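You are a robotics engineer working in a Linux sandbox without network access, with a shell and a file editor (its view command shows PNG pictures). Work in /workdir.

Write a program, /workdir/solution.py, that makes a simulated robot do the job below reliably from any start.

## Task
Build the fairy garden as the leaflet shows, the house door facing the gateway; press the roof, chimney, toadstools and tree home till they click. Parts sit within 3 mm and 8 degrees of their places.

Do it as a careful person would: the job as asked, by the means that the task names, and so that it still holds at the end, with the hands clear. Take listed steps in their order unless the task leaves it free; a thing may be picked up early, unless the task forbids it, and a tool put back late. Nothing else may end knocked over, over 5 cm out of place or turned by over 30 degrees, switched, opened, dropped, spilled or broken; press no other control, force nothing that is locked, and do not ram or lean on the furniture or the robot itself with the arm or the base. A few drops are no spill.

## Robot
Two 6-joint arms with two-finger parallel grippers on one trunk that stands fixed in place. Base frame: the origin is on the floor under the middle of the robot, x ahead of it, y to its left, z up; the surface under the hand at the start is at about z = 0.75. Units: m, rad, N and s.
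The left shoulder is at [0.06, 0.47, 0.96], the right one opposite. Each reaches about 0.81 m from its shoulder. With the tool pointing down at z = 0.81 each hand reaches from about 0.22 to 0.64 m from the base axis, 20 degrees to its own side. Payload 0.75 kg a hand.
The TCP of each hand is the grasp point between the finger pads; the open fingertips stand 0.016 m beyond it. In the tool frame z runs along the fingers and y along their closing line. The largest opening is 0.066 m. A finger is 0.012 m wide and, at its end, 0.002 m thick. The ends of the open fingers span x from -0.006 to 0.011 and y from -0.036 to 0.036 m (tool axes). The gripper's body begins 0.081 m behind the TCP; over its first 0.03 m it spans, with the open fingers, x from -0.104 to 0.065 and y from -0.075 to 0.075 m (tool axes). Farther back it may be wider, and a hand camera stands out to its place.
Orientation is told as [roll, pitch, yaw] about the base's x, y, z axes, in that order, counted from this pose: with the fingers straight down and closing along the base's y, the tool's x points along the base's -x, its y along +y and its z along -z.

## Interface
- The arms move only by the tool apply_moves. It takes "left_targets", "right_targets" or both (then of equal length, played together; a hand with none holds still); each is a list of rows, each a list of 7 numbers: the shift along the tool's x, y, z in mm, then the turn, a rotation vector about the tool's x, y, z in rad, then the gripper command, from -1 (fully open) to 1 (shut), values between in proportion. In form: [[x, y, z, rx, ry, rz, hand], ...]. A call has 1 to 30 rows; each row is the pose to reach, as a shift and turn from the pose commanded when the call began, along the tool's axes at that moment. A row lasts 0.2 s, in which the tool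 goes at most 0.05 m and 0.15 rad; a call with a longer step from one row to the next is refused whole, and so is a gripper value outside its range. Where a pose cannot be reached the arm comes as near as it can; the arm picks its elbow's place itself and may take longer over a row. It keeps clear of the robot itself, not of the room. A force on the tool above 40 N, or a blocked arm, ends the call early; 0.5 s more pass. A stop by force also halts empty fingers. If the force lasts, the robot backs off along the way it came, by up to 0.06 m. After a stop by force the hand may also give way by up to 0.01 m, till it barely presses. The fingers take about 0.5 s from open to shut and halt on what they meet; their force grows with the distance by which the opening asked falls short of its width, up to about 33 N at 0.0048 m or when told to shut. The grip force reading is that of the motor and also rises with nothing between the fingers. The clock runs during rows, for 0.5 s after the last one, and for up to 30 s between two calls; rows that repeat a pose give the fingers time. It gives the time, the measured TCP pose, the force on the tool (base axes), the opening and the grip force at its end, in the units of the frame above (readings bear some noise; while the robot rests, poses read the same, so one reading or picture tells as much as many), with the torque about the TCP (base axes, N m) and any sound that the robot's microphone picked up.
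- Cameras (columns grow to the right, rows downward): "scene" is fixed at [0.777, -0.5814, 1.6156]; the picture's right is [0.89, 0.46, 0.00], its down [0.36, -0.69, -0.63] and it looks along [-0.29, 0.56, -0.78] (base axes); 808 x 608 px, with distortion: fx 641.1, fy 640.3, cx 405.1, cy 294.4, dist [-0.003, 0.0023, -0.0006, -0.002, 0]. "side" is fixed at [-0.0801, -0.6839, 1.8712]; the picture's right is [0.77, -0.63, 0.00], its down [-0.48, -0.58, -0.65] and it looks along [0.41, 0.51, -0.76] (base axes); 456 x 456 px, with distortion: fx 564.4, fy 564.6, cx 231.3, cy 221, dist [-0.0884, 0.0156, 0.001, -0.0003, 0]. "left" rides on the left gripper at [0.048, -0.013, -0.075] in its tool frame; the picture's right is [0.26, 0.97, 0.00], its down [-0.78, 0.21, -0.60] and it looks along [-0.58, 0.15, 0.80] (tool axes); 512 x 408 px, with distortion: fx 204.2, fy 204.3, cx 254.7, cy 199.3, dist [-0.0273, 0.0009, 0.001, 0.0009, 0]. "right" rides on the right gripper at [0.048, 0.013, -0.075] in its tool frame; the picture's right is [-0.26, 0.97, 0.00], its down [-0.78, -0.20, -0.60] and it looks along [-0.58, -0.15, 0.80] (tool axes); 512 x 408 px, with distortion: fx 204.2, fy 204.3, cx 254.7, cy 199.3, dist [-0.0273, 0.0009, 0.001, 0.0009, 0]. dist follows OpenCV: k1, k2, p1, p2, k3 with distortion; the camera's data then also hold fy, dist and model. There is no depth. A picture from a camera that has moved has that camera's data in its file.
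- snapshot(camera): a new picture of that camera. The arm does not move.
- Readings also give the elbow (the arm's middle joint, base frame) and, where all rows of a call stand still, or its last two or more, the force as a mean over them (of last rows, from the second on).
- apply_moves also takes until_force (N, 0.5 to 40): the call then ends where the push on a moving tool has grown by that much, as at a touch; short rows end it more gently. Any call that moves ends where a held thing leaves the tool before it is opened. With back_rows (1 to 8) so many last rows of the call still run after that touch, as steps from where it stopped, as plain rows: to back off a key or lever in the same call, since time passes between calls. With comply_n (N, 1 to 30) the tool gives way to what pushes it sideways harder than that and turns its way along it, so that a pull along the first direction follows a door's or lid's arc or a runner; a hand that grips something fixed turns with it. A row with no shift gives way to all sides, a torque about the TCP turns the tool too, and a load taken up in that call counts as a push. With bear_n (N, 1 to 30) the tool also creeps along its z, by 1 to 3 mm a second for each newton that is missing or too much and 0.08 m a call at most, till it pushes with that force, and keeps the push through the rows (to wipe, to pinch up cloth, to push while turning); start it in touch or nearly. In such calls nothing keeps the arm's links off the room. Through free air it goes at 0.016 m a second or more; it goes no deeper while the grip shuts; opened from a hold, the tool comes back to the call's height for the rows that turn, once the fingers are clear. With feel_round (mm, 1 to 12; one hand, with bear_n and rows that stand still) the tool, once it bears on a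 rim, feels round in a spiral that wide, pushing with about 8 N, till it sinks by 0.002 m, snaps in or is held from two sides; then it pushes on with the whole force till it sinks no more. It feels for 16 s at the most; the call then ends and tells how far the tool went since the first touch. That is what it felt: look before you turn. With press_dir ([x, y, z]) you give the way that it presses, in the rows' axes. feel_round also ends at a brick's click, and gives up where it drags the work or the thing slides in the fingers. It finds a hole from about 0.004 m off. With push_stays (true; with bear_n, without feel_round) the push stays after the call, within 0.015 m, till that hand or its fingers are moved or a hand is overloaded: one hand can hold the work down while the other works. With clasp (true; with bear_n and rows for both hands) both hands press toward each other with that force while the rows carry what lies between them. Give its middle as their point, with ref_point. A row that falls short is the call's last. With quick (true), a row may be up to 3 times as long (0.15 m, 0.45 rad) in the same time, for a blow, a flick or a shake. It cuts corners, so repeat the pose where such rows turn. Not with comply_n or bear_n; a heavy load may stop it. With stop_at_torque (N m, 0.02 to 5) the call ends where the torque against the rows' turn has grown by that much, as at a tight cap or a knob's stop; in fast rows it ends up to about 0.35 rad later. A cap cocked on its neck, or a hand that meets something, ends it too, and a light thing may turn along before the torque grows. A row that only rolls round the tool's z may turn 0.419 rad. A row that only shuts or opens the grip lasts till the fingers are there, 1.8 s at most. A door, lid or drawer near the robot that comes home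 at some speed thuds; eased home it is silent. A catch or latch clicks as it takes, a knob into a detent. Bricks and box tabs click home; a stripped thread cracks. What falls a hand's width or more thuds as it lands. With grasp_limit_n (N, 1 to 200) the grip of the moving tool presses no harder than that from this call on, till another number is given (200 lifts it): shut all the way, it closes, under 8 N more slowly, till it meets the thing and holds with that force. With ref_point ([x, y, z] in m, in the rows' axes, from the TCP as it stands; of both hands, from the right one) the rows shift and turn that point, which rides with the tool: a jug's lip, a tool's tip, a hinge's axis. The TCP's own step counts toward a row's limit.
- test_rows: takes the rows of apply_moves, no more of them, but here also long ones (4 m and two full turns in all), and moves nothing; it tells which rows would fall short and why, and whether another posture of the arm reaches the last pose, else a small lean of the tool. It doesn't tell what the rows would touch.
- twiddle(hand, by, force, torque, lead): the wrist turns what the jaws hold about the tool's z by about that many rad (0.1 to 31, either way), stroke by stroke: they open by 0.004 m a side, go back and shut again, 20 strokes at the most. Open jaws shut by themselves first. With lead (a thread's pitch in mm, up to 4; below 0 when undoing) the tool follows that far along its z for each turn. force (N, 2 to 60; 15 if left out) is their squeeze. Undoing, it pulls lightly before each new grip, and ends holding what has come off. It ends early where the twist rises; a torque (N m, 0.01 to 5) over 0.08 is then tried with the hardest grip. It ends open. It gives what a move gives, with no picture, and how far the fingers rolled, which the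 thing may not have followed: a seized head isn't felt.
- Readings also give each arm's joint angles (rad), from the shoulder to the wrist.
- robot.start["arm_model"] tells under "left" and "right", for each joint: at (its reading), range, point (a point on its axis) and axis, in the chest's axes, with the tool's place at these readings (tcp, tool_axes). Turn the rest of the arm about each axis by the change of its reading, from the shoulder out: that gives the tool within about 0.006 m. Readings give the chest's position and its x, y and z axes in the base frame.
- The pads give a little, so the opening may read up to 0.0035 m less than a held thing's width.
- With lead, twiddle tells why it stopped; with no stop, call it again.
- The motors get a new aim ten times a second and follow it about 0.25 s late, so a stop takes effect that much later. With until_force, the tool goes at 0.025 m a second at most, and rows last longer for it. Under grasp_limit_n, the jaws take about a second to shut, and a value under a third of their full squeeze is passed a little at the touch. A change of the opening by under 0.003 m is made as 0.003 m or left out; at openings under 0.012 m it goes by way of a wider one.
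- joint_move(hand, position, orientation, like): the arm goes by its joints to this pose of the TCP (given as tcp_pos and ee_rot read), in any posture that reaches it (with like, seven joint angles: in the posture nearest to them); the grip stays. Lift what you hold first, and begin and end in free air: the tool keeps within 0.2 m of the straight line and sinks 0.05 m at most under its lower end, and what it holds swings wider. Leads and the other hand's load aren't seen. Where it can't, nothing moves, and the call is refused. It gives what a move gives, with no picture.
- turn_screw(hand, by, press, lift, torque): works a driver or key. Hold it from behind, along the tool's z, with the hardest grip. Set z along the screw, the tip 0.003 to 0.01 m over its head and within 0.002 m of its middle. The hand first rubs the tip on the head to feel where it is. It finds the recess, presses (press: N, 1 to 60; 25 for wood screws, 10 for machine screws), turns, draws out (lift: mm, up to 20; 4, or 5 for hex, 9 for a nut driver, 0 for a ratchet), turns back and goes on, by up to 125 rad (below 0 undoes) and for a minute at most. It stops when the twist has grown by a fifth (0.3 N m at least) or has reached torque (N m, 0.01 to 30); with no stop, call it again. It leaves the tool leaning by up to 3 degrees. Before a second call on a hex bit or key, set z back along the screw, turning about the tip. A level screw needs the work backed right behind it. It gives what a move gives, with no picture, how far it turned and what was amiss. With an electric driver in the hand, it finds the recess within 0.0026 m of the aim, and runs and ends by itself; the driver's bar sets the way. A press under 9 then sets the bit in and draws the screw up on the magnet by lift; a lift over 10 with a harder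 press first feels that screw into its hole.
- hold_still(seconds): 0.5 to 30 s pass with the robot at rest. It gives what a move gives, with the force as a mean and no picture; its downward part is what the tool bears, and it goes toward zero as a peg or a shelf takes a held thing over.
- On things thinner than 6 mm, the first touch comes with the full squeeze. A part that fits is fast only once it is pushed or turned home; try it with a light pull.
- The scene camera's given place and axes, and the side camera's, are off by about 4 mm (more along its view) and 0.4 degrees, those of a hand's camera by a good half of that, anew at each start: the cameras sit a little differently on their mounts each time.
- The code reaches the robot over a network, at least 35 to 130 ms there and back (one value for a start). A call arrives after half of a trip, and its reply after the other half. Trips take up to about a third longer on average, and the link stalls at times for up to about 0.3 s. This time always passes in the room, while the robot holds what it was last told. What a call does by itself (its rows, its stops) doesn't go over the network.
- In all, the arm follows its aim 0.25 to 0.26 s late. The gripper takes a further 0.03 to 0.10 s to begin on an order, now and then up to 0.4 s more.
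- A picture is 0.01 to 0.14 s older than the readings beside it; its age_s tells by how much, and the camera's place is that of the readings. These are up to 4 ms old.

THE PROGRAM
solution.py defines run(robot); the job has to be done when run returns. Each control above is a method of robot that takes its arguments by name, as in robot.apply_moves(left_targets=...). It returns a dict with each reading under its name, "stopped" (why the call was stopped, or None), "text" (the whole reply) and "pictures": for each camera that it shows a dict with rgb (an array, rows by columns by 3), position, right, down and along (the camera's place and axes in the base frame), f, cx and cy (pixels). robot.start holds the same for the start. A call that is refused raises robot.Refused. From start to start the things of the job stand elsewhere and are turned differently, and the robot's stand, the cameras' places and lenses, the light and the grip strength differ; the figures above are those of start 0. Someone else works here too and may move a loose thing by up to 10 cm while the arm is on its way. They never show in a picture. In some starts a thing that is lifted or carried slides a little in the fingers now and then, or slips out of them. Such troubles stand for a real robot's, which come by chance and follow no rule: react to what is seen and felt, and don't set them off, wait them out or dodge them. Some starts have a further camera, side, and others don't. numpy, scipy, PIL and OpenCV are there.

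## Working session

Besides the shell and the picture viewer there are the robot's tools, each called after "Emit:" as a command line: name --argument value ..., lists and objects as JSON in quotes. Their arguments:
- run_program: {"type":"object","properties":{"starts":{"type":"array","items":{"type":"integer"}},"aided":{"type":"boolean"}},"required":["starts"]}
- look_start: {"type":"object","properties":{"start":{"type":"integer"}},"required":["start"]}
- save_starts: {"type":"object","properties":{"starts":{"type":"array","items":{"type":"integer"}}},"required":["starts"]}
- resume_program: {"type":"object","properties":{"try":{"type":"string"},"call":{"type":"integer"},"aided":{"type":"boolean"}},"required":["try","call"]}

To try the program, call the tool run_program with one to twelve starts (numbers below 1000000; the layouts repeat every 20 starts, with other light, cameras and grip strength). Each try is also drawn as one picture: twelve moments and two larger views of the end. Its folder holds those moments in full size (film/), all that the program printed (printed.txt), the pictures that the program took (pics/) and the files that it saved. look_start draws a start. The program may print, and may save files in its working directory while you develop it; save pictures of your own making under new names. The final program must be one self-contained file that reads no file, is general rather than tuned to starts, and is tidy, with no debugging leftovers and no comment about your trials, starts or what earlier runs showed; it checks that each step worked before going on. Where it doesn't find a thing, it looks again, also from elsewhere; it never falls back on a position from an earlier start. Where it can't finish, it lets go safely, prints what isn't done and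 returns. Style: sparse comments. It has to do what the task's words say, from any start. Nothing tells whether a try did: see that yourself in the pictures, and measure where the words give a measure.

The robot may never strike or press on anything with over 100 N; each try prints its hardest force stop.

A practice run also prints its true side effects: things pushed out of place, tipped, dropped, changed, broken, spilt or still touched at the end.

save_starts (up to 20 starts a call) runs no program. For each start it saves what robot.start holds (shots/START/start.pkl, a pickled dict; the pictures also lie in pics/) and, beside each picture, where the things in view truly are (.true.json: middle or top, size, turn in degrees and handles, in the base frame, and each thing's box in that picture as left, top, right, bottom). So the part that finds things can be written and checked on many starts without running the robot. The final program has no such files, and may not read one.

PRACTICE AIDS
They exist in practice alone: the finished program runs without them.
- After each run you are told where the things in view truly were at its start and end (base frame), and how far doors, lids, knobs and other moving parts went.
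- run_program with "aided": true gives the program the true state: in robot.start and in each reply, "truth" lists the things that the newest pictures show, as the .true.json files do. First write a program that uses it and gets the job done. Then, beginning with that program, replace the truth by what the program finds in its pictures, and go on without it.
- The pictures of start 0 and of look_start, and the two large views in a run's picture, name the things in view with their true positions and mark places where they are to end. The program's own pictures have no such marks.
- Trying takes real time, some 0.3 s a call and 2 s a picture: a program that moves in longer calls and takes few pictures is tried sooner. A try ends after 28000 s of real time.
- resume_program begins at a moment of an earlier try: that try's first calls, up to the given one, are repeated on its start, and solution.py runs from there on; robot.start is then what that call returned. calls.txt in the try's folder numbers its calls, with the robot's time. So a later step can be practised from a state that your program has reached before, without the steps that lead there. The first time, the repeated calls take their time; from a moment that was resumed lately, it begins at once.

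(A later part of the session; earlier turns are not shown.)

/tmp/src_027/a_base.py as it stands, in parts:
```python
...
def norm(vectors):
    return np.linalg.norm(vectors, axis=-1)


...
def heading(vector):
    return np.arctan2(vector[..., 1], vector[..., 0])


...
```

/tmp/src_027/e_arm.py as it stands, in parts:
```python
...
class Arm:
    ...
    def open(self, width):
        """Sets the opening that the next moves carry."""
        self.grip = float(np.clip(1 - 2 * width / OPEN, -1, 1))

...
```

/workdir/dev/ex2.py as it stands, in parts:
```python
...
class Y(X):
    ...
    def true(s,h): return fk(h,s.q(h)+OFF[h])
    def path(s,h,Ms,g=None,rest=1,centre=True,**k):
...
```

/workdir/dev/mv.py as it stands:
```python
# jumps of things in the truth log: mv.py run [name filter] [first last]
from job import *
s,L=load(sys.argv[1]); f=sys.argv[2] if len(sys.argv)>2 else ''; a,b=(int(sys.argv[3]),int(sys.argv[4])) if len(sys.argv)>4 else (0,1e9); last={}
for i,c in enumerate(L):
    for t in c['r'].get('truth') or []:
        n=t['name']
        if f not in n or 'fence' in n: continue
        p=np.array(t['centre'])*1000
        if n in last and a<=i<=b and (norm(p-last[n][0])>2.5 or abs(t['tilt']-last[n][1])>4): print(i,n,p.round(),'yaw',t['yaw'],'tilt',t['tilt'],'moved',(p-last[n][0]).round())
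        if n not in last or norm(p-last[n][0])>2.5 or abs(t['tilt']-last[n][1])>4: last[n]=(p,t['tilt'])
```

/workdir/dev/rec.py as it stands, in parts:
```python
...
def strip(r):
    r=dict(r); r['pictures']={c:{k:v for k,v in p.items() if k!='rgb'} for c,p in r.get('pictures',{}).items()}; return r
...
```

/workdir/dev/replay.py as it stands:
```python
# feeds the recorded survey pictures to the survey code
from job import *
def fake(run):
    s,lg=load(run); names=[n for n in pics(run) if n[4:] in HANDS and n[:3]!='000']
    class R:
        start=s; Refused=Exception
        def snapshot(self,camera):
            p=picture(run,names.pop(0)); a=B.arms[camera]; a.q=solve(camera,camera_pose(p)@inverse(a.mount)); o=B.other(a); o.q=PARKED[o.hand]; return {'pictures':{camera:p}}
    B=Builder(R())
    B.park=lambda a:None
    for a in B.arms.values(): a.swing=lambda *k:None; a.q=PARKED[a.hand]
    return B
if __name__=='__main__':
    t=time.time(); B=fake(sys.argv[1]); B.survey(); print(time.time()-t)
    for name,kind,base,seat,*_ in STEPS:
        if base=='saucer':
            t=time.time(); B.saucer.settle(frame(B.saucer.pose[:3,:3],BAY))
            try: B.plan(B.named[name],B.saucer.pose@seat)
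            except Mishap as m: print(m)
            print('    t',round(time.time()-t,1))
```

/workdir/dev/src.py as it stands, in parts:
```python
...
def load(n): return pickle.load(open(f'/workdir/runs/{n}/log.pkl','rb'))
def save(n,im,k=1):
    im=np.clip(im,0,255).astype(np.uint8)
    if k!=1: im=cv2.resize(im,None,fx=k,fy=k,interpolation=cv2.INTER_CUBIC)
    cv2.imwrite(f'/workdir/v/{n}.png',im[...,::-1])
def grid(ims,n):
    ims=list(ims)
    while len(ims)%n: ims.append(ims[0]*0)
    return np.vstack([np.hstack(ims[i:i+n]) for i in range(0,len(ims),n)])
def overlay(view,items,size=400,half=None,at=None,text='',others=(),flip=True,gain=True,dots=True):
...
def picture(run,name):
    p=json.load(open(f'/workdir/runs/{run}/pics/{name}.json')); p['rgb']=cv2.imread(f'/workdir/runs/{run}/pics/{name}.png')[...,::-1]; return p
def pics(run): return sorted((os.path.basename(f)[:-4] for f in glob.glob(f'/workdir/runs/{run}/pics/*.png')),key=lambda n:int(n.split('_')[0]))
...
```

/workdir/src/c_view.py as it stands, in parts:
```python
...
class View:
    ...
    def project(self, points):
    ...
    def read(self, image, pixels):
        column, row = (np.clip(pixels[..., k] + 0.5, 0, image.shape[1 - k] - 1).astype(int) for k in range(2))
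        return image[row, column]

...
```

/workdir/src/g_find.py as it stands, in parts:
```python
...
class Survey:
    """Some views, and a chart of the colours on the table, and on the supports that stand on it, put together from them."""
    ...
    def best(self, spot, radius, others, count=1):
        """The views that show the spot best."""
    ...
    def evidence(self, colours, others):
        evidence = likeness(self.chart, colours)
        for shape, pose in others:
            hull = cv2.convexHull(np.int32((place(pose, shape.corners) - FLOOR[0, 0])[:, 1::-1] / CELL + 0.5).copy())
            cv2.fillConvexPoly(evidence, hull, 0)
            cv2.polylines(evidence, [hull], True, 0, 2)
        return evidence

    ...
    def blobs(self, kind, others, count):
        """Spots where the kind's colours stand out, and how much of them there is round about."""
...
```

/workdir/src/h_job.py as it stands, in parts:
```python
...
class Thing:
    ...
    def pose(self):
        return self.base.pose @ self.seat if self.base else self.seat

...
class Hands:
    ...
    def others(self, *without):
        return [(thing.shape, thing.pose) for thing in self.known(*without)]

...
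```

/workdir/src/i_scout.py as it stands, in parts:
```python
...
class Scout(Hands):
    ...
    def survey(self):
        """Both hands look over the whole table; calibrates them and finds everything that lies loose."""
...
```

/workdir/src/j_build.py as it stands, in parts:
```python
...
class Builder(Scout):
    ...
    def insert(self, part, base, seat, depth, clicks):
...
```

```bash
cd /workdir && cat src/c_view.py; cat dev/rp.py
```

```text
# ---------------------------------------------------------------- pictures

def camera_pose(picture):
    left, _, right = np.linalg.svd(np.column_stack([picture["right"], picture["down"], picture["along"]]))
    return frame(left @ right, picture["position"])


def screened(eye, points, screens):
    """Which points one of the placed shapes hides from the eye."""
    hidden, sight = np.zeros(len(points), bool), unit(points - eye)
    for shape, pose in screens:
        near = norm(np.cross(place(pose, shape.middle)[0] - eye, sight)) < shape.radius + 0.002
        if near.any():
            local = place(inverse(pose), np.vstack([points[near], eye]))
            hidden[near] |= shape.crossed(local[:-1], local[-1] - local[:-1], near=0.02, far=0.9, margin=0.0008)
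    return hidden


class Group:
    """Placed shapes that move as one; the first counts most."""

    def __init__(self, members):
        self.members, self.detail = members, members[0][0].detail

    def outline(self, eye, step, most):
        found = []
        for k, (shape, pose) in enumerate(self.members):
            points, along, out, *flags = shape.outline(place(inverse(pose), eye)[0], step, most // 20 if k else most)
            points = place(pose, points)
            shown = ~screened(eye, points, self.members[:k] + self.members[k + 1:])
            found.append([a[shown] for a in (points, along @ pose[:3, :3].T, out @ pose[:3, :3].T, *flags)])
        return [np.concatenate(column) for column in zip(*found)]


class View:
    """A picture, the pose of its camera and the things that may hide others in it."""

    def __init__(self, picture, pose, screens=()):
        self.image = picture["rgb"].astype(np.float32)
        self.focal = np.array([picture["f"], picture.get("fy", picture["f"])])
        self.centre = np.array([picture["cx"], picture["cy"]])
        self.dist = np.array(picture.get("dist", np.zeros(5)), float)
        self.pose, self.screens = pose, list(screens)

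    @property
    def eye(self):
        return self.pose[:3, 3]

    def move(self, pose, riding=0):
        """Sets the camera's pose; so many of the screens ride with it."""
        self.screens[:riding] = [(shape, pose @ inverse(self.pose) @ spot) for shape, spot in self.screens[:riding]]
        self.pose = pose

    def project(self, points):
        local = (points - self.eye) @ self.pose[:3, :3]
        depth = np.maximum(local[..., 2], 1e-4)
        x, y = np.clip(local[..., 0] / depth, -2, 2), np.clip(local[..., 1] / depth, -2, 2)
        k1, k2, p1, p2, k3 = self.dist
        r = np.minimum(x * x + y * y, 3)
        gain = 1 + r * (k1 + r * (k2 + r * k3))
        return self.centre + self.focal * np.stack([x * gain + 2 * p1 * x * y + p2 * (r + 2 * x * x),
                                                    y * gain + 2 * p2 * x * y + p1 * (r + 2 * y * y)], -1)

    def inside(self, pixels, border=3):
        return np.all((pixels > border) & (pixels < np.array(self.image.shape[1::-1]) - 1 - border), -1)

    def outline(self, shape, pose, others, most):
        """Pixels on the shape's visible edges, their normals, their motion under a twist, kinds and silhouette flags."""
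        points, along, out, kind, outer = shape.outline(place(inverse(pose), self.eye)[0], 2 / self.focal[0], most)
        points = place(pose, points)
        pixels = self.project(points)
        slopes = (self.project(points[:, None] + np.eye(3) * 1e-5) - pixels[:, None]) / 1e-5
        normals = unit(np.einsum("ni,nij->nj", along @ pose[:3, :3].T, slopes))[:, ::-1] * (1, -1)
        normals *= np.where(np.einsum("ni,nij,nj->n", out @ pose[:3, :3].T, slopes, normals) < 0, -1, 1)[:, None]
        slopes = slopes.transpose(0, 2, 1)
        flow = np.concatenate([slopes, np.cross((points - pose[:3, 3])[:, None], slopes)], 2)
        keep = self.inside(pixels)
        keep[keep] = ~screened(self.eye, points[keep], [*self.screens, *others])
        return [a[keep] for a in (pixels, normals, flow, kind, outer)]

    def sample(self, pixels, image=None):
        pixels = pixels.astype(np.float32)
        return cv2.remap(self.image if image is None else image, pixels[..., 0], pixels[..., 1], cv2.INTER_CUBIC,
                         borderMode=cv2.BORDER_REPLICATE)

    @cached_property
    def ridges(self):
        """Edge strength times the cosine and sine of twice the edge's direction, blurred a little."""
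        smooth = cv2.GaussianBlur(self.image, (0, 0), 0.8)
        light = cv2.blur(smooth, (5, 5)).mean(2) + 12
        gx, gy = (cv2.Sobel(smooth, -1, *order, scale=0.25) for order in ((1, 0), (0, 1)))
        pair = np.dstack([(gx * gx - gy * gy).sum(2), 2 * (gx * gy).sum(2)])
        return cv2.GaussianBlur(pair / (norm(pair) + (0.2 * light) ** 2)[..., None], (0, 0), 1.0)

    def read(self, image, pixels):
        column, row = (np.clip(pixels[..., k] + 0.5, 0, image.shape[1 - k] - 1).astype(int) for k in range(2))
        return image[row, column]

    def match(self, pixels, normals):
        """How well edges with these normals show at the pixels."""
        double = np.c_[normals[:, 0] ** 2 - normals[:, 1] ** 2, 2 * normals[:, 0] * normals[:, 1]]
        return np.sum(self.read(self.ridges, pixels) * double, (-1, -2)) / max(len(normals), 20)

    def ground(self, pixels, z):
        """The points at this height that the pixels show."""
        matrix = np.array([[self.focal[0], 0, self.centre[0]], [0, self.focal[1], self.centre[1]], [0, 0, 1]])
        flat = cv2.undistortPoints(np.reshape(pixels, (-1, 1, 2)).astype(float), matrix, self.dist)[:, 0]
        rays = np.c_[flat, np.ones(len(flat))] @ self.pose[:3, :3].T
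        return self.eye + rays * (z - self.pose[2, 3]) / np.minimum(rays[:, 2:], -1e-3)

    def edges(self, pixels, normals, kind, reach):
        """Offsets and strengths of the edges that each normal crosses."""
        steps = np.arange(-reach - 1.5, reach + 1.6, 0.5)
        lines = pixels[:, None] + normals[:, None] * steps[:, None]
        side = normals[:, None, ::-1] * (1, -1)
        colour = sum(self.sample(lines + side * k) for k in (-0.8, 0, 0.8)) / 3
        change = colour[:, 4:] + colour[:, 3:-1] - colour[:, 1:-3] - colour[:, :-4]
        wide = cv2.blur(colour, (9, 1))[:, 2:-2] + 12
        size = np.where((kind == DARK)[:, None], change.mean(2),
                        np.where((kind == GREEN)[:, None], change[..., 0] - change[..., 1],
                                 norm(change - 0.5 * wide * (change.sum(2) / wide.sum(2))[..., None])))
        before, middle, after = size[:, :-2], size[:, 1:-1], size[:, 2:]
        peak = (middle > before) & (middle >= after) & (middle > 0)
        offsets = steps[3:-3] + peak * 0.25 * (after - before) / np.maximum(2 * middle - before - after, 1e-6)
        return offsets, peak * middle / wide.mean(2)[:, 1:-1]


class Fit:
    def __init__(self, pose, score, count, info, surprise):
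        self.pose, self.score, self.count, self.info, self.surprise = pose, score, count, info, surprise


def track(shape, start, basis, views, others=(), reach=3.0, guess=None):
    """Fits the shape's edges to the views; the pose stays start + basis @ x, with a unit normal prior on x.

    Blur swells or shrinks a silhouette, so each view adds one such unknown to x."""
    x = np.r_[np.zeros(basis.shape[1]) if guess is None else guess, np.zeros(len(views))]
    basis = np.c_[basis, np.zeros((6, len(views)))]
    for widths in ((reach, reach * 0.7, reach * 0.5), (1.3, 1.0, 0.8), (0.7, 0.7)):
        pose, found = twisted(start, basis @ x), []
        for view, own in zip(views, np.eye(len(x))[-len(views):]):
            pixels, normals, flow, kind, outer = view.outline(shape, pose, others, shape.detail)
            if len(pixels) > 3:
                weight, swell = np.where(outer | (kind != ANY), 1, 0.6), np.outer(0.3 * outer, own)
                found.append([np.einsum("nj,njk->nk", normals, flow), swell, weight, weight * min(1, 5 / len(pixels) ** 0.6),
                              *view.edges(pixels + normals * (swell @ x)[:, None], normals, kind, np.ceil(2 * widths[0]))])
        if not found:
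            return Fit(start, 0.0, 0, np.zeros((6, 6)), 0.0)
        motion, swell, worth, weight, offsets, strength = map(np.concatenate, zip(*found))
        slope, base, rows = motion @ basis + swell, x.copy(), np.arange(len(motion))
        for width in widths:
            miss = offsets - (slope @ (x - base))[:, None]
            pull = strength ** 2 / (strength + 0.1) * np.exp(-0.5 * (miss / width) ** 2)
            best = pull.argmax(1)
            belief = pull[rows, best] / (pull[rows, best] + 0.08)
            trust = weight * belief / max(0.25, 0.25 * width ** 2)
            x += np.linalg.solve(slope.T * trust @ slope + np.eye(len(x)), slope.T @ (trust * miss[rows, best]) - x)
    shared = motion.T * trust @ swell
    info = motion.T * trust @ motion - shared @ np.linalg.solve(swell.T * trust @ swell + np.eye(len(x)), shared.T)
    return Fit(twisted(start, basis @ x), belief @ worth / worth.sum(), len(rows), info, norm(x))


def seek(shape, start, basis, views, others=(), tries=700):
    """Tracks from a start that may be far off, after a random search that narrows down on the best matches."""
    random = np.random.default_rng(0)
    axes, sizes, _ = np.linalg.svd(basis, full_matrices=False)
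    basis, size = (axes * sizes)[:, sizes > 1e-6], np.sum(sizes > 1e-6)
    centre, leaders = np.zeros(size), np.zeros((1, size))
    for width in (1.2, 0.4, 0.15, 0.06):
        trials = leaders[random.integers(len(leaders), size=tries)] + width * random.normal(size=(tries, size))
        score = -0.004 * np.sum(trials ** 2, 1)
        for view in views:
            pixels, normals, flow, _, _ = view.outline(shape, twisted(start, basis @ centre), others, shape.detail // 2)
            score += view.match(pixels + np.moveaxis(flow @ basis @ (trials - centre).T, 2, 0), normals) / len(views)
        leaders = trials[np.argsort(-score)[:12]]
        centre = leaders[0]
    fit = track(shape, start, basis, views, others, guess=centre)
    return fit if fit.score > 0.65 else max(fit, track(shape, start, basis, views, others), key=lambda fit: fit.score)


def firmness(shape, fit, eye):
    """The fit's information, allowing for a shape that is a little off."""
    slack = 0.3 * MM / shape.radius
    middle = fit.pose[:3, :3] @ shape.middle
    doubt = np.c_[spread(0.25 * MM, slack, middle), np.r_[slack * (fit.pose[:3, 3] + middle - eye), 0, 0, 0]]
    return np.linalg.solve(np.eye(6) + fit.info @ doubt @ doubt.T, fit.info)


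def fuse(bases, twists, infos):
    """The x, with a unit normal prior, for which each basis @ x best explains its twist; outliers count for little."""
    trust = np.ones(len(bases))
    for _ in range(6):
        weighed = np.einsum("n,nij,nik->njk", trust, bases, infos)
        x = np.linalg.solve(np.sum(weighed @ bases, 0) + np.eye(bases.shape[2]), np.einsum("njk,nk->j", weighed, twists))
        miss = twists - bases @ x
        trust = 1 / (1 + np.einsum("ni,nij,nj->n", miss, infos, miss) / 9)
    return x
# offline replay from a checkpoint with the recorded replies: rp(run,n) -> Builder
from job import *
class Replay:
    class Refused(Exception): pass
    def __init__(s,run,n):
        s.start,s.all=load(run); s.run=run; s.base=n; s.log=[]; s.truth=None; s.last=s.start
        s.names=[x for x in pics(run) if x[:3]!='000']; s.k=sum(c['name']=='snapshot' for c in s.all[:n]); G['n']=s.k; s.stop=None
    def __getattr__(s,name):
        def call(**k):
            i=s.base+len(s.log); c=s.all[i]
            if c['name']!=name or i==s.stop: raise StopIteration(f'diverged at {i}: {name} vs {c["name"]}')
            s.log.append(c); r=dict(c['r']); s.truth=r.get('truth') or s.truth
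            if name=='snapshot': r['pictures']={k['camera']:picture(s.run,s.names[s.k])}; s.k+=1
            return r
        return call
def rp(run,n,stop=None):
    R=G['R']=Replay(run,n); R.stop=stop; src.checkpoint=lambda *a:None
    return restore(run,n) if n else Builder(R)
```

```bash
cd /workdir && export OMP_NUM_THREADS=1 OPENBLAS_NUM_THREADS=1 && cat > dev/t1.py <<'E'
from replay import *
run=sys.argv[1]; at=np.array(eval(sys.argv[2])+(0.757,)); bad=np.array(eval(sys.argv[3])+(0.757,))
B=fake(run); B.find_loose=lambda:None; B.survey()
S=Survey(B.overview,B.others())
ims=[]
for p in (at,bad):
  for v in S.best(p,0.02,B.others(),4):
    ims.append(overlay(v,[],250,half=45,at=v.project(p),text=f'p{v.number}',gain=False))
ev=S.evidence([CREAM],B.others())
ch=np.clip(128+S.chart@np.linalg.inv(CHROMA).T*200,0,255)
top=grid(ims,4)
im=np.hstack([ch[::-1,::-1],np.dstack([ev[::-1,::-1]*255]*3)])
im=cv2.resize(im,(1000,int(im.shape[0]*1000/im.shape[1])))
save('a',np.vstack([top,im]))
print(B.named['leaflet'].pose[:3,3],np.degrees(heading(B.named['leaflet'].pose[:3,0])))
for s,a in S.blobs(SHORT_STALK,B.others(),14): print(s,round(a,2))
E
python dev/t1.py 028_start79 "(0.375,0.018)" "(0.738,-0.093)"; grep found runs/028_start79/dev.txt | head -14 | cut -c1-100
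```

```text
 rack 0.66 leaflet 0.64
[0.73 0.08 0.75] 1.333926993361129
[ 0.65 -0.18  0.75] 0.08
[ 0.26 -0.31  0.75] 0.13
[0.36 0.11 0.75] 0.08
[0.37 0.02 0.75] 0.08
[ 0.73 -0.09  0.75] 0.07
[0.73 0.02 0.75] 0.07
[ 0.73 -0.12  0.75] 0.07
[0.73 0.23 0.75] 0.07
[0.73 0.1  0.75] 0.07
[ 0.73 -0.01  0.75] 0.08
[0.39 0.07 0.75] 0.12
[ 0.73 -0.04  0.75] 0.07
[0.73 0.19 0.75] 0.07
[ 0.29 -0.31  0.75] 0.17
  36 p16  found roof 1.97 [459.4 -148.0 750.2] 0.17 0.61
  36 p16  found red cap 1.90 [286.9 5.2 749.9] 0.48 1.77
  36 p16  found square stone 1.54 [576.8 -171.7 750.0] 0.93 0.64
  36 p16  found three-sided stone 1.46 [396.7 -85.5 750.0] 1.70 0.63
  36 p16  found flower pot 1.85 [562.5 -226.6 749.8] 0.32 1.36
  36 p16  found tree 1.33 [434.1 567.1 754.0] 78.33 1.33
  36 p16  found house 1.45 [287.9 -286.2 748.8] 0.23
  36 p16  found round stone 1.13 [637.2 -177.7 750.1] 0.56 0.68
  36 p16  found block 1.63 [635.2 -108.3 750.9] 1.63 1.54
  36 p16  found orange cap 1.54 [463.6 -74.2 750.0] 0.14 0.90
  36 p16  found chimney 1.25 [713.7 189.3 755.0] 83.88 0.78
  36 p16  found tall stalk 1.22 [341.5 127.3 757.3] 89.90 1.18
  36 p16  found short stalk 0.92 [738.3 -93.2 757.6] 90.24 0.91
```

View /workdir/v/a.png

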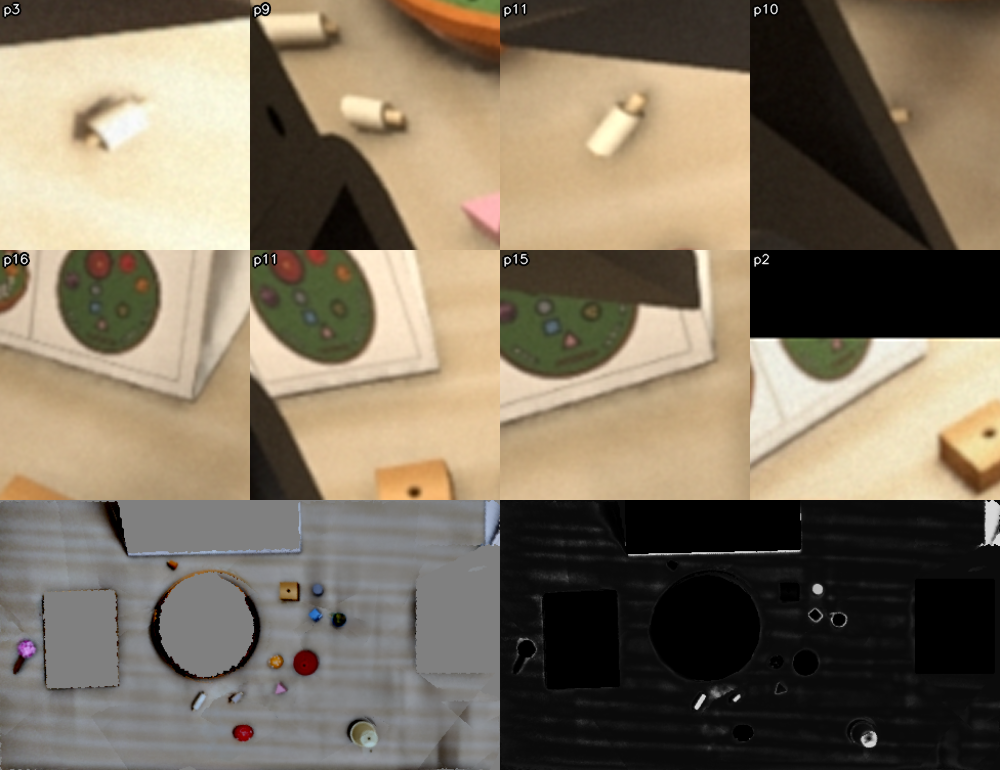

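```bash
cd /workdir && python - <<'E'
import sys; sys.path.insert(0,'dev')
from src import *
s,L=load('028_start76')
m=s['arm_model']['right']
for k,v in m.items():
    print(k, v if not isinstance(v,list) else [ (j.get('range'),j.get('at')) if isinstance(j,dict) else j for j in v])
import glob,re,collections
C=collections.Counter()
for f in glob.glob('runs/0*/dev.txt'):
    for l in open(f):
        for w in re.findall(r'row \d+: ([^;]*);',l): C[w]+=1
print(C)
# all far things across layouts
for d in sorted(glob.glob('shots/*'))[:40]:
    T={}
    for f in glob.glob(d+'/pics/*.true.json'):
        j=json.load(open(f)); j=j if isinstance(j,list) else j.get('things',j)
        for t in j: T[t['name']]=t
    far=[(n,round(min(norm(np.array(t['centre'][:2])-SHOULDER[h][:2]) for h in HANDS),3)) for n,t in T.items() if 'centre' in t]
    print(d,sorted(far,key=lambda a:-a[1])[:3])
E
```

```text
at [0.93724, 0.43668, 0.0, 1.09362, 0.0007, 1.63345, 0.93061]
range [[-3.05433, 3.05433], [-1.81514, 1.22173], [0.0, 0.0], [0.03491, 3.10669], [-3.05433, 3.05433], [-1.8326, 2.19911], [-3.05433, 3.05433]]
point [[0.06, -0.47, -0.0481], [0.06, -0.47, 0.0], [0.06, -0.47, 0.0], [0.1671, -0.3243, 0.2467], [0.2854, -0.1632, 0.2548], [0.3445, -0.0827, 0.2588], [0.3431, -0.0845, 0.1541]]
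axis [[0.0, 0.0, 1.0], [-0.8059, 0.5921, 0.0], [0.0, 0.0, 0.0], [-0.8059, 0.5921, 0.0], [0.5916, 0.8052, 0.0405], [-0.8059, 0.592, 0.0008], [-0.0137, -0.0174, -0.9998]]
slides [False, False, False, False, False, False, False]
tcp [0.3419, -0.0862, 0.0591]
tool_axes [[-0.9999, -0.0058, 0.013], [-0.006, 0.9998, -0.0173], [-0.0129, -0.0174, -0.9998]]
Counter({"the arm would meet the robot's body": 17, 'the arm would meet the other arm': 4, 'joint 6 at its end (1 is at the shoulder)': 1})
shots/0 [('little flower pot', np.float64(0.674)), ('garden saucer', np.float64(0.662)), ('tall stalk', np.float64(0.629))]
shots/1 [('little flower pot', np.float64(0.716)), ('house roof', np.float64(0.665)), ('tall stalk', np.float64(0.632))]
shots/10 [('garden saucer', np.float64(0.674)), ('pot house', np.float64(0.599)), ('house roof', np.float64(0.558))]
shots/11 [('pot house', np.float64(0.707)), ('garden saucer', np.float64(0.653)), ('house roof', np.float64(0.653))]
shots/12 [('garden saucer', np.float64(0.663)), ('house roof', np.float64(0.607)), ('round stepping stone', np.float64(0.589))]
shots/13 [('round stepping stone', np.float64(0.648)), ('square stepping stone', np.float64(0.635)), ('house roof', np.float64(0.634))]
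shots/14 [('house roof', np.float64(0.706)), ('garden saucer', np.float64(0.648)), ('little flower pot', np.float64(0.602))]
shots/15 [('pot house', np.float64(0.709)), ('chimney', np.float64(0.668)), ('garden saucer', np.float64(0.648))]
shots/16 [('little flower pot', np.float64(0.745)), ('garden saucer', np.float64(0.669)), ('round stepping stone', np.float64(0.653))]
shots/17 [('house roof', np.float64(0.668)), ('chimney', np.float64(0.643)), ('garden saucer', np.float64(0.629))]
shots/18 [('house roof', np.float64(0.684)), ('short stalk', np.float64(0.673)), ('garden saucer', np.float64(0.628))]
shots/19 [('chimney', np.float64(0.708)), ('round stepping stone', np.float64(0.648)), ('garden saucer', np.float64(0.616))]
shots/2 [('garden saucer', np.float64(0.648)), ('house roof', np.float64(0.641)), ('chimney', np.float64(0.635))]
shots/3 [('short stalk', np.float64(0.716)), ('square stepping stone', np.float64(0.664)), ('tall stalk', np.float64(0.645))]
shots/4 [('garden saucer', np.float64(0.669)), ('tall stalk', np.float64(0.66)), ('little flower pot', np.float64(0.583))]
shots/5 [('pot house', np.float64(0.675)), ('house roof', np.float64(0.66)), ('garden saucer', np.float64(0.616))]
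shots/6 [('round stepping stone', np.float64(0.699)), ('house roof', np.float64(0.679)), ('chimney', np.float64(0.66))]
shots/7 [('pot house', np.float64(0.709)), ('garden saucer', np.float64(0.646)), ('orange toadstool cap', np.float64(0.611))]
shots/8 [('orange toadstool cap', np.float64(0.642)), ('garden saucer', np.float64(0.616)), ('house roof', np.float64(0.6))]
shots/9 [('house roof', np.float64(0.673)), ('garden saucer', np.float64(0.665)), ('short stalk', np.float64(0.608))]
```

```bash
cd /workdir && grep -v "found\|study\|ends" runs/028_start73/dev.txt | cut -c1-150 | awk '$1<140' | head -50; python dev/mv.py 028_start73 "three" | head
```

```text
  36 p16  rack 0.72 leaflet 0.60
  36 p16  bay [559.4 141.2 750.0] [390.0 35.0 750.0] 9.94 ['square stone', 'three-sided stone', 'house', 'flower pot']
  39 p17  direct square stone right 0.31 left 1.1 0.0 right 0.2 0.1
  39 p17    via right 0.42 0.31 [540.0 -150.0 750.0]
  41 p18  MISHAP the square stone has moved
  46 p18  bay [559.4 141.2 750.0] [390.0 35.0 750.0] 9.94 ['square stone', 'three-sided stone', 'house', 'flower pot']
  50 p20  direct square stone right 0.15 left inf 0.0 right 0.0 0.1
  50 p20    via right 0.15 0.03 [540.0 -270.0 750.0]
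  52 p21    aim 0.76 [-0.7 1.0 -3.1]
  60 p21  pick square stone right tilt 1.80 off [-1.3 0.0 -0.8 -0.6 -11.0 -3.3] width 20.90 22.00
  67 p21  put square stone [2.0 1.4 3.1 5.3 -12.8 -5.6] [-4.8 -1.5 10.2]
  73 p22  direct three-sided stone left 0.03 left 0.0 0.0 right 0.1 0.1
  73 p22    via left 0.08 0.06 [273.8 238.4 750.0]
  75 p23    aim 0.55 [-0.1 -0.5 -0.2]
  83 p23  pick three-sided stone left tilt 5.81 off [-0.1 0.7 0.9 -14.2 4.4 -3.6] width 23.40 24.60
  89 p23  put three-sided stone [-0.9 -0.8 -0.0 -3.7 -5.3 -5.2] [-3.0 1.5 14.6]
  98 p26  door 150 5.30 1.89
  98 p26  direct house left 0.00 left 0.0 0.0 right 0.1 0.1
  98 p26    via left 0.03 0.02 [270.0 240.0 750.0]
 100 p27    aim 0.57 [-0.0 -1.0 -0.3]
 108 p27  pick house left tilt 6.19 off [-0.4 0.2 -0.1 -0.6 -4.2 0.3] width 47.20 46.00
 115 p27  put house [-0.1 -0.1 -3.5 0.7 3.8 -3.6] [-0.3 0.5 0.1]
 121 p28  direct flower pot right 0.11 left 0.3 0.0 right 0.0 0.1
 121 p28    via right 0.13 0.02 [480.0 -270.0 750.0]
 123 p29    aim 0.79 [-0.7 -1.0 2.2]
 131 p29  pick flower pot right tilt 3.47 off [1.7 -0.7 4.0 7.5 3.9 -2.2] width 29.90 32.00
 138 p29  put flower pot [0.6 0.5 0.5 -1.7 -6.6 5.5] [-2.7 -0.8 8.4]
83 three-sided stepping stone [392.  45. 780.] yaw -87.0 tilt 1 moved [-1.  1. 22.]
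84 three-sided stepping stone [267. 240. 784.] yaw -171.0 tilt 0 moved [-125.  195.    4.]
85 three-sided stepping stone [264. 239. 766.] yaw -171.0 tilt 0 moved [ -3.  -1. -18.]
86 three-sided stepping stone [263. 240. 760.] yaw -172.0 tilt 0 moved [-1.  1. -6.]
87 three-sided stepping stone [266. 238. 759.] yaw -172.0 tilt 1 moved [ 3. -2. -1.]
```

```bash
cd /workdir && grep -v "found\|study\|ends" runs/028_start73/dev.txt | cut -c1-170 | awk '$1>=965' | head -50; python - <<'E'
import sys; sys.path.insert(0,'dev')
from src import *
s,L=load('028_start73'); last={}
for i,c in enumerate(L):
    if i<960: continue
    T=[t for t in c['r'].get('truth') or [] if 'fence' in t['name'] or 'gateway' in t['name'] or 'rack' in t['name']]
    k=str([(t['name'][:9],np.round(np.array(t['centre'])*200)*5,t['tilt']//5*5) for t in T if t['centre'][1]>0.1])
    if T and k!=last: print(i,k.replace('array','').replace(' ','')); last=k
E
```

```text
 968 p248   left False 0.73 [0.6 -0.2 0.5 -3.7 -6.2 -1.4] | true-est [-0.1 0.2 -0.6] yaw 77 tilt 0 z 22.0
 968 p248 ===== fence 3 clock 1737.30 cpu 370
 968 p248 direct fence 3 left 0.40 left 0.2 0.0 right inf 0.2
 971 p249   aim 0.70 [0.5 -1.0 -0.9]
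 979 p249 pick fence 3 left tilt 0.09 off [-0.4 0.6 -0.0 -7.0 10.9 1.6] width 5.00 5.60
 981 p249 STOP stopped in row 20 (left hand): the held thing left the tool; the commanded pose is now the measured one
 981 p249 MISHAP stopped in row 20 (left hand): the held thing left the tool; the commanded pose is now the measured one
1020 p265 rummage fence 3 1.10 [769.9 343.3 779.9] 170.33 1.07 [782.3 347.1 781.7] 161.08 0.84 [804.3 355.2 774.0] 167.22
1028 p269 rummage fence 3 0.52 [748.8 337.8 749.7] 84.33 0.36 [549.6 333.7 793.9] 22.92 0.33 [586.8 394.7 785.8] 146.24
1036 p273 rummage fence 3 0.84 [764.8 346.3 771.9] 125.14
1043 p277 rummage fence 3 0.82 [802.9 345.3 766.3] 156.48 0.75 [741.4 333.7 773.6] 13.48
1043 p277 MISHAP the fence 3 isn't to be seen
1048 p277 bay [370.8 15.7 750.0] [370.8 15.7 750.0] 0.06 []
1103 p303 rummage fence 3 1.11 [716.6 281.1 765.7] 124.60 1.08 [778.5 346.5 778.8] 171.22 1.07 [771.7 344.9 774.9] 171.02
1112 p307 rummage fence 3 1.14 [717.1 281.1 775.9] 141.79 0.50 [564.7 89.2 774.1] 144.00 0.41 [623.8 333.5 771.0] 123.37
1121 p311 rummage fence 3 1.07 [712.4 280.8 771.8] 150.16 0.86 [555.4 148.5 780.1] 28.56 0.50 [558.7 82.7 774.1] 144.00
1121 p311 direct fence 3 left inf left inf 0.0 right inf 0.1
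1121 p311   wedged left inf [0.0 0.0 0.0 0.0 0.0 0.0] None None
1121 p311   via left inf inf None
1121 p311 rake left 1.88 [-0.7 -0.7 0.0] [4.1 4.1 17.6]
1123 p312   aim 0.53 [1.2 -0.3 1.0]
1142 p316 rummage fence 3 1.10 [716.8 278.1 765.2] 142.41 0.78 [544.6 144.4 772.6] 144.55 0.48 [570.2 79.2 774.1] 144.00
1142 p316 direct fence 3 left inf left inf 0.0 right inf 0.1
1142 p316   wedged left inf [0.0 0.0 0.0 0.0 0.0 0.0] None None
1142 p316   via left inf inf None
1142 p316 rake left 2.90 [-0.9 -0.5 0.0] [4.7 2.7 19.6]
1144 p317   aim 0.57 [2.1 -1.0 0.9]
1162 p321 rummage fence 3 0.99 [714.7 277.4 769.4] 150.89 0.54 [540.7 127.8 773.4] 127.16 0.32 [559.2 62.7 774.1] 144.00
1162 p321 direct fence 3 left inf left inf 0.0 right inf 0.1
1162 p321   wedged left inf [0.0 0.0 0.0 0.0 0.0 0.0] None None
1162 p321   via left inf inf None
1162 p321 rake left 1.85 [-0.9 -0.5 0.0] [4.0 2.3 21.8]
1164 p322   aim 0.68 [-2.7 -4.1 -2.2]
1184 p326 rummage fence 3 1.07 [722.0 278.4 764.5] 163.18 0.78 [499.8 90.1 777.6] 103.90 0.70 [438.0 133.7 770.1] 143.72
1184 p326 direct fence 3 left inf left inf 0.0 right inf 0.1
1184 p326   wedged left inf [0.0 0.0 0.0 0.0 0.0 0.0] None None
1184 p326   via left inf inf None
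1184 p326 rake left 28.98 [-1.0 -0.3 0.0] [3.6 1.0 16.6]
1184 p326 MISHAP the fence 3 can't be gripped
1197 p330 rummage fence 3 0.87 [724.8 271.4 762.0] 165.52 0.45 [572.1 419.8 792.2] 109.16 0.30 [661.3 460.0 788.9] 0.14
1197 p330 direct fence 3 left inf left inf 0.0 right inf 0.1
1197 p330   wedged left inf [0.0 0.0 0.0 0.0 0.0 0.0] None None
1197 p330   via left inf inf None
1197 p330 rake left 25.96 [-1.0 0.0 0.0] [3.0 0.0 20.2]
1200 p331   aim 0.73 [3.0 -0.6 -1.1]
1203 p331 STOP stopped in row 5 (left hand): the force on the tool passed its limit at 40 N (the readings are from after the stop); the commanded pose is now the measured
1203 p331 MISHAP stopped in row 5 (left hand): the force on the tool passed its limit at 40 N (the readings are from after the stop); the commanded pose is now the measur
1203 p331 ===== gateway clock 2385.70 cpu 650
1208 p331 direct gateway left 0.02 left 0.0 0.0 right inf 0.0
1210 p332 MISHAP the gateway has moved
960 [('fencepan',([555.,425.,780.]),0),('gardenga',([600.,425.,800.]),0)]
978 [('fencepan',([555.,425.,780.]),0),('gardenga',([595.,420.,800.]),0)]
979 [('fencepan',([555.,425.,800.]),5),('gardenga',([595.,415.,815.]),5)]
980 [('fencepan',([390.,140.,820.]),140)]
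981 [('fencepan',([440.,175.,775.]),160)]
982 [('fencepan',([445.,175.,775.]),160)]
983 [('fencepan',([450.,175.,775.]),160)]
1124 [('fencepan',([445.,175.,775.]),160)]
1125 [('fencepan',([450.,175.,775.]),160)]
1126 [('fencepan',([445.,180.,775.]),160)]
1127 [('fencepan',([430.,145.,755.]),90)]
1167 [('fencepan',([430.,140.,755.]),90)]
1168 [('fencepan',([430.,145.,755.]),90)]
1170 [('fencepan',([435.,145.,755.]),90)]
1174 [('fencepan',([430.,145.,755.]),90)]
1201 [('fencepan',([435.,145.,755.]),90)]
```

```bash
cd /workdir && python - <<'E'
import sys; sys.path.insert(0,'dev')
from src import *
for run,a,b in (('028_start73',970,982),('028_start66',847,859)):
    s,L=load(run)
    for i in range(a,b):
        c=L[i]; r=c['r']
        T=[t for t in r.get('truth') or [] if ('fence' in t['name'] or 'gateway' in t['name'] or 'rack' in t['name']) and t['centre'][1]>0.13]
        if 'left_tcp_pos' in r: print(i,(np.array(r['left_tcp_pos'])*1000).round(1),r['left_wrist_force'],r['left_width'],[(t['name'][7:10],*(np.array(t['centre'])*1000).round(1).tolist(),t['yaw'],t['tilt']) for t in T],r.get('heard',''))
names=pics('028_start73'); names=[n for n in names if n[:3]!='000']
save('a',grid([cv2.resize(picture('028_start73',names[k-1])['rgb'],(500,398)) for k in (249,250,254,255,256,332)],3))
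E
```

```text
971 [556.1 423.2 872.4] [-0.5, 0.5, 0.1] 0.0187 [('ane', 555.0, 423.0, 780.0, -89.0, 0), ('gat', 600.0, 424.0, 798.0, -89.0, 0)] 
972 [555.6 423.2 828.2] [-0.1, 0.8, 0.7] 0.0187 [('ane', 555.0, 423.0, 780.0, -89.0, 0), ('gat', 600.0, 424.0, 798.0, -89.0, 0)] 
973 [554.9 421.  809.1] [-0.4, 0.4, 1.9] 0.0187 [('ane', 555.0, 423.0, 780.0, -89.0, 0), ('gat', 600.0, 424.0, 798.0, -89.0, 0)] 
974 [555.6 420.8 807. ] [0.7, -0.2, 0.4] 0.0187 [('ane', 555.0, 423.0, 780.0, -89.0, 0), ('gat', 600.0, 424.0, 798.0, -89.0, 0)] 
975 [555.7 422.4 803.2] [-0.9, 0.8, 0.5] 0.0187 [('ane', 555.0, 423.0, 780.0, -89.0, 0), ('gat', 600.0, 424.0, 798.0, -89.0, 0)] 
976 [556.5 422.3 801. ] [0.4, -0.7, 2.0] 0.0187 [('ane', 555.0, 423.0, 780.0, -89.0, 0), ('gat', 600.0, 424.0, 798.0, -89.0, 0)] 
977 [556.8 422.4 798.1] [0.3, 0.1, 1.5] 0.0187 [('ane', 555.0, 423.0, 780.0, -89.0, 0), ('gat', 600.0, 424.0, 798.0, -89.0, 0)] 
978 [554.1 423.9 793.9] [2.4, -1.2, -0.1] 0.005 [('ane', 554.0, 424.0, 781.0, -89.0, 0), ('gat', 596.0, 419.0, 798.0, -97.0, 0)] 
979 [554.5 422.9 814.3] [6.4, -0.3, -6.8] 0.005 [('ane', 554.0, 423.0, 801.0, -89.0, 8), ('gat', 596.0, 415.0, 817.0, -97.0, 9)] 
980 [322.2 114.3 836.6] [0.7, -1.4, 0.7] 0.0 [('ane', 388.0, 142.0, 822.0, 55.0, 140)] 
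981 [321.8 113.9 836.2] [0.3, -1.2, -0.5] 0.0 [('ane', 439.0, 175.0, 774.0, 82.0, 164)] 
848 [437.4 361.8 832.9] [1.3, -0.8, 0.8] 0.018 [('ane', 437.0, 348.0, 780.0, -88.0, 0), ('ane', 482.0, 350.0, 780.0, -88.0, 0), ('gat', 527.0, 351.0, 798.0, -88.0, 0)] 
849 [436.  358.1 825.7] [1.2, 0.5, 0.5] 0.018 [('ane', 437.0, 348.0, 780.0, -88.0, 0), ('ane', 482.0, 350.0, 780.0, -88.0, 0), ('gat', 527.0, 351.0, 798.0, -88.0, 0)] 
850 [435.7 352.6 808.3] [0.7, 0.3, 1.5] 0.018 [('ane', 437.0, 348.0, 780.0, -88.0, 0), ('ane', 482.0, 350.0, 780.0, -88.0, 0), ('gat', 527.0, 351.0, 798.0, -88.0, 0)] 
851 [435.7 351.2 805.9] [1.0, 0.1, 1.8] 0.018 [('ane', 437.0, 348.0, 780.0, -88.0, 0), ('ane', 482.0, 350.0, 780.0, -88.0, 0), ('gat', 527.0, 351.0, 798.0, -88.0, 0)] 
852 [435.3 349.9 803.6] [0.7, 0.4, 1.5] 0.018 [('ane', 437.0, 348.0, 780.0, -88.0, 0), ('ane', 482.0, 350.0, 780.0, -88.0, 0), ('gat', 527.0, 351.0, 798.0, -88.0, 0)] 
853 [435.1 349.  799.6] [0.4, 0.2, 1.8] 0.018 [('ane', 437.0, 348.0, 780.0, -88.0, 0), ('ane', 482.0, 350.0, 780.0, -88.0, 0), ('gat', 527.0, 351.0, 798.0, -88.0, 0)] 
854 [435.1 348.9 797.3] [0.3, 0.6, 2.4] 0.018 [('ane', 437.0, 348.0, 780.0, -88.0, 0), ('ane', 482.0, 350.0, 780.0, -88.0, 0), ('gat', 527.0, 351.0, 798.0, -88.0, 0)] 
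855 [436.1 349.2 796.7] [1.1, 1.0, 2.9] 0.004 [('ane', 436.0, 349.0, 780.0, -88.0, 1), ('ane', 482.0, 350.0, 780.0, -88.0, 0), ('gat', 527.0, 351.0, 798.0, -88.0, 0)] 
856 [435.7 348.  822.2] [-1.2, -0.7, -2.6] 0.004 [('ane', 436.0, 348.0, 806.0, -88.0, 1), ('ane', 481.0, 350.0, 780.0, -88.0, 0), ('gat', 526.0, 351.0, 798.0, -88.0, 0)] 
857 [447.5 317.9 953. ] [1.7, 0.1, 0.0] 0.0 [('ane', 450.0, 239.0, 788.0, 95.0, 180), ('ane', 481.0, 350.0, 780.0, -88.0, 0), ('gat', 526.0, 351.0, 798.0, -88.0, 0)] thud
858 [447.4 317.9 953. ] [0.9, -0.9, 0.9] 0.0 [('ane', 450.0, 239.0, 788.0, 95.0, 180), ('ane', 481.0, 350.0, 780.0, -88.0, 0), ('gat', 526.0, 351.0, 798.0, -88.0, 0)] 
```

View /workdir/v/a.png

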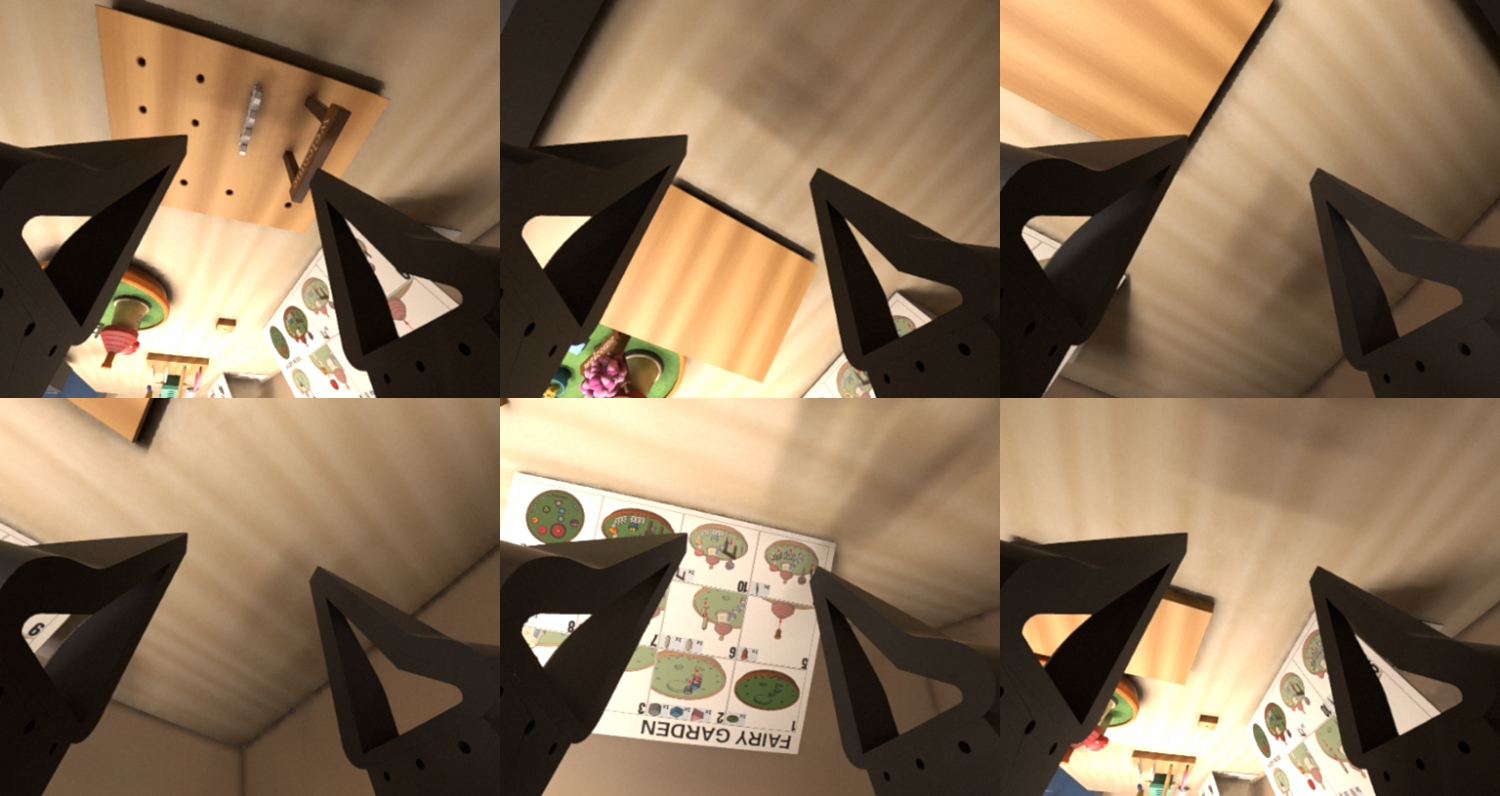

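```bash
cd /workdir && cat > dev/x_close.py <<'E'
import os; os.environ['OMP_NUM_THREADS']=os.environ['OPENBLAS_NUM_THREADS']='1'
import sys; sys.path.insert(0,'/workdir/dev')
import pickle,numpy as np
MODE=open('/workdir/dev/mode.txt').read().strip()
def show(tag,r):
    T=[t for t in r.get('truth') or [] if ('fence' in t['name'] or 'gateway' in t['name']) and t['centre'][1]>0.2]
    print(tag,r['clock'],(np.array(r['left_tcp_pos'])*1000).round(1),r['left_ee_rot'],r['left_wrist_force'],r['left_width'],r['left_grasp_force'],[(*(np.array(t['centre'])*1000).round(1).tolist(),t['yaw'],t['tilt']) for t in T])
def run(robot):
    show('s',robot.start)
    g=lambda w:1-2*w/66
    row=lambda w,z=0:[0,0,z,0,0,0,g(w)]
    if MODE=='plain': show('c',robot.apply_moves(left_targets=[row(0)]))
    if MODE=='limit':
        show('c',robot.apply_moves(left_targets=[row(0)],grasp_limit_n=7))
        show('c',robot.apply_moves(left_targets=[row(0)],grasp_limit_n=200))
    if MODE=='stage':
        for w in (13,9,6,3,0): show(w,robot.apply_moves(left_targets=[row(w)]))
    for k in range(3): show('up',robot.apply_moves(left_targets=[row(0,-8)]))
E
cp dev/x_close.py solution.py; echo stage > dev/mode.txt; sed -n '975,981p' runs/028_start73/calls.txt | cut -c1-200
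```

```text
975 1754.1 s apply_moves
976 1754.9 s apply_moves
977 1755.7 s apply_moves
978 1756.5 s apply_moves
979 1757.6 s apply_moves
980 1759.4 s apply_moves
981 1763.8 s apply_moves
```

Emit:
resume_program --try "028_start73" --call 978 --aided true

```text
start 73: the program ran to its end; ended at 1764 s after 8 calls; force stops 0; side effects: garden fence is still touched; picture: runs/029_start73/film.png
truly, at the start (base frame, m): garden saucer middle [0.553, 0.147, 0.767], turned -91.0 degrees; pot house middle [0.314, 0.059, 0.777], turned -17.0 degrees; round stepping stone middle [0.678, -0.274, 0.758], turned 84.0 degrees; square stepping stone middle [0.505, -0.017, 0.758], turned -14.0 degrees; three-sided stepping stone middle [0.393, 0.044, 0.758], turned -87.0 degrees; little flower pot middle [0.429, -0.057, 0.769], turned -151.0 degrees; fence panel middle [0.466, 0.422, 0.78], turned -89.0 degrees; fence panel middle [0.511, 0.422, 0.78], turned -89.0 degrees; fence panel middle [0.556, 0.423, 0.78], turned -89.0 degrees; garden gateway middle [0.601, 0.424, 0.798], turned -89.0 degrees; house roof middle [0.628, -0.189, 0.768], turned 62.0 degrees; chimney middle [0.372, 0.241, 0.756], turned 103.0 degrees; tall stalk middle [0.358, 0.284, 0.757], turned -105.0 degrees; red toadstool cap middle [0.446, -0.199, 0.76], turned 81.0 degrees; short stalk middle [0.394, 0.484, 0.757], turned -123.0 degrees; orange toadstool cap middle [0.289, -0.093, 0.759], turned 96.0 degrees
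truly, at the end (base frame, m): garden saucer middle [0.38, 0.028, 0.767], turned -95.0 degrees; pot house middle [0.44, 0.048, 0.798], turned 48.0 degrees; round stepping stone middle [0.384, 0.053, 0.779], turned 108.0 degrees; square stepping stone middle [0.347, 0.053, 0.779], turned -6.0 degrees; three-sided stepping stone middle [0.266, 0.237, 0.758], turned -172.0 degrees; little flower pot middle [0.349, -0.015, 0.79], turned 143.0 degrees; fence panel middle [0.299, -0.033, 0.79], turned -52.0 degrees; fence panel middle [0.349, -0.068, 0.79], turned -18.0 degrees; fence panel middle [0.549, 0.424, 0.789], turned -89.0 degrees; garden gateway middle [0.596, 0.425, 0.798], turned -89.0 degrees; house roof middle [0.44, 0.048, 0.837], turned 77.0 degrees; chimney middle [0.44, 0.048, 0.861], turned -166.0 degrees; tall stalk middle [0.446, -0.02, 0.799], turned -146.0 degrees; red toadstool cap middle [0.446, -0.02, 0.83], turned -180.0 degrees; short stalk middle [0.405, -0.056, 0.79], turned -140.0 degrees; orange toadstool cap middle [0.405, -0.056, 0.811], turned 60.0 degrees
s 1756.5 [556.6 422.4 798.2] [-0.037, -0.018, -1.571] [0.4, 0.2, 1.5] 0.0187 0.1 [(555.0, 423.0, 780.0, -89.0, 0), (600.0, 424.0, 798.0, -89.0, 0)]
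13 1757.4 [555.  423.3 796.5] [-0.045, -0.012, -1.572] [-1.7, 0.2, 1.2] 0.013 0.0 [(555.0, 423.0, 780.0, -89.0, 0), (600.0, 424.0, 798.0, -89.0, 0)]
9 1758.2 [555.7 423.6 796.2] [-0.042, -0.01, -1.569] [-0.6, 0.5, 0.9] 0.0097 0.1 [(555.0, 423.0, 780.0, -89.0, 0), (600.0, 424.0, 798.0, -89.0, 0)]
6 1759.5 [555.9 423.9 796.1] [-0.04, -0.009, -1.569] [0.6, 0.8, 2.0] 0.005 0.6 [(556.0, 423.0, 780.0, -89.0, 0), (600.0, 424.0, 798.0, -89.0, 0)]
3 1760.8 [555.5 424.  796. ] [-0.044, -0.009, -1.571] [-0.4, -0.1, 2.6] 0.0047 8.1 [(555.0, 423.0, 780.0, -89.0, 0), (600.0, 424.0, 798.0, -89.0, 0)]
0 1761.6 [555.5 424.  796. ] [-0.042, -0.009, -1.571] [-1.5, -0.9, 3.2] 0.004 27.5 [(555.0, 423.0, 780.0, -89.0, 0), (600.0, 424.0, 798.0, -89.0, 0)]
up 1762.4 [554.3 424.3 795.6] [-0.049, -0.007, -1.571] [1.6, 0.4, 0.1] 0.004 27.6 [(554.0, 423.0, 780.0, -89.0, 0), (599.0, 424.0, 798.0, -89.0, 0)]
up 1763.1 [551.1 424.5 797.9] [-0.065, -0.005, -1.571] [2.0, 0.6, -3.6] 0.004 26.4 [(551.0, 424.0, 782.0, -89.0, 1), (596.0, 425.0, 798.0, -89.0, 0)]
up 1763.9 [549.9 425.  804.5] [-0.071, -0.005, -1.571] [-0.1, -0.1, -2.1] 0.004 27.6 [(549.0, 424.0, 789.0, -89.0, 1), (596.0, 425.0, 798.0, -89.0, 0)]
```

```bash
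cd /workdir && echo plain > dev/mode.txt; python - <<'E'
s=open('/workdir/solution.py').read()
s=s.replace("def run(robot):","def run(robot):\n    sys.stdout=open('x.txt','w',buffering=1)")
open('/workdir/solution.py','w').write(s)
E
```

```text
(no output)
```

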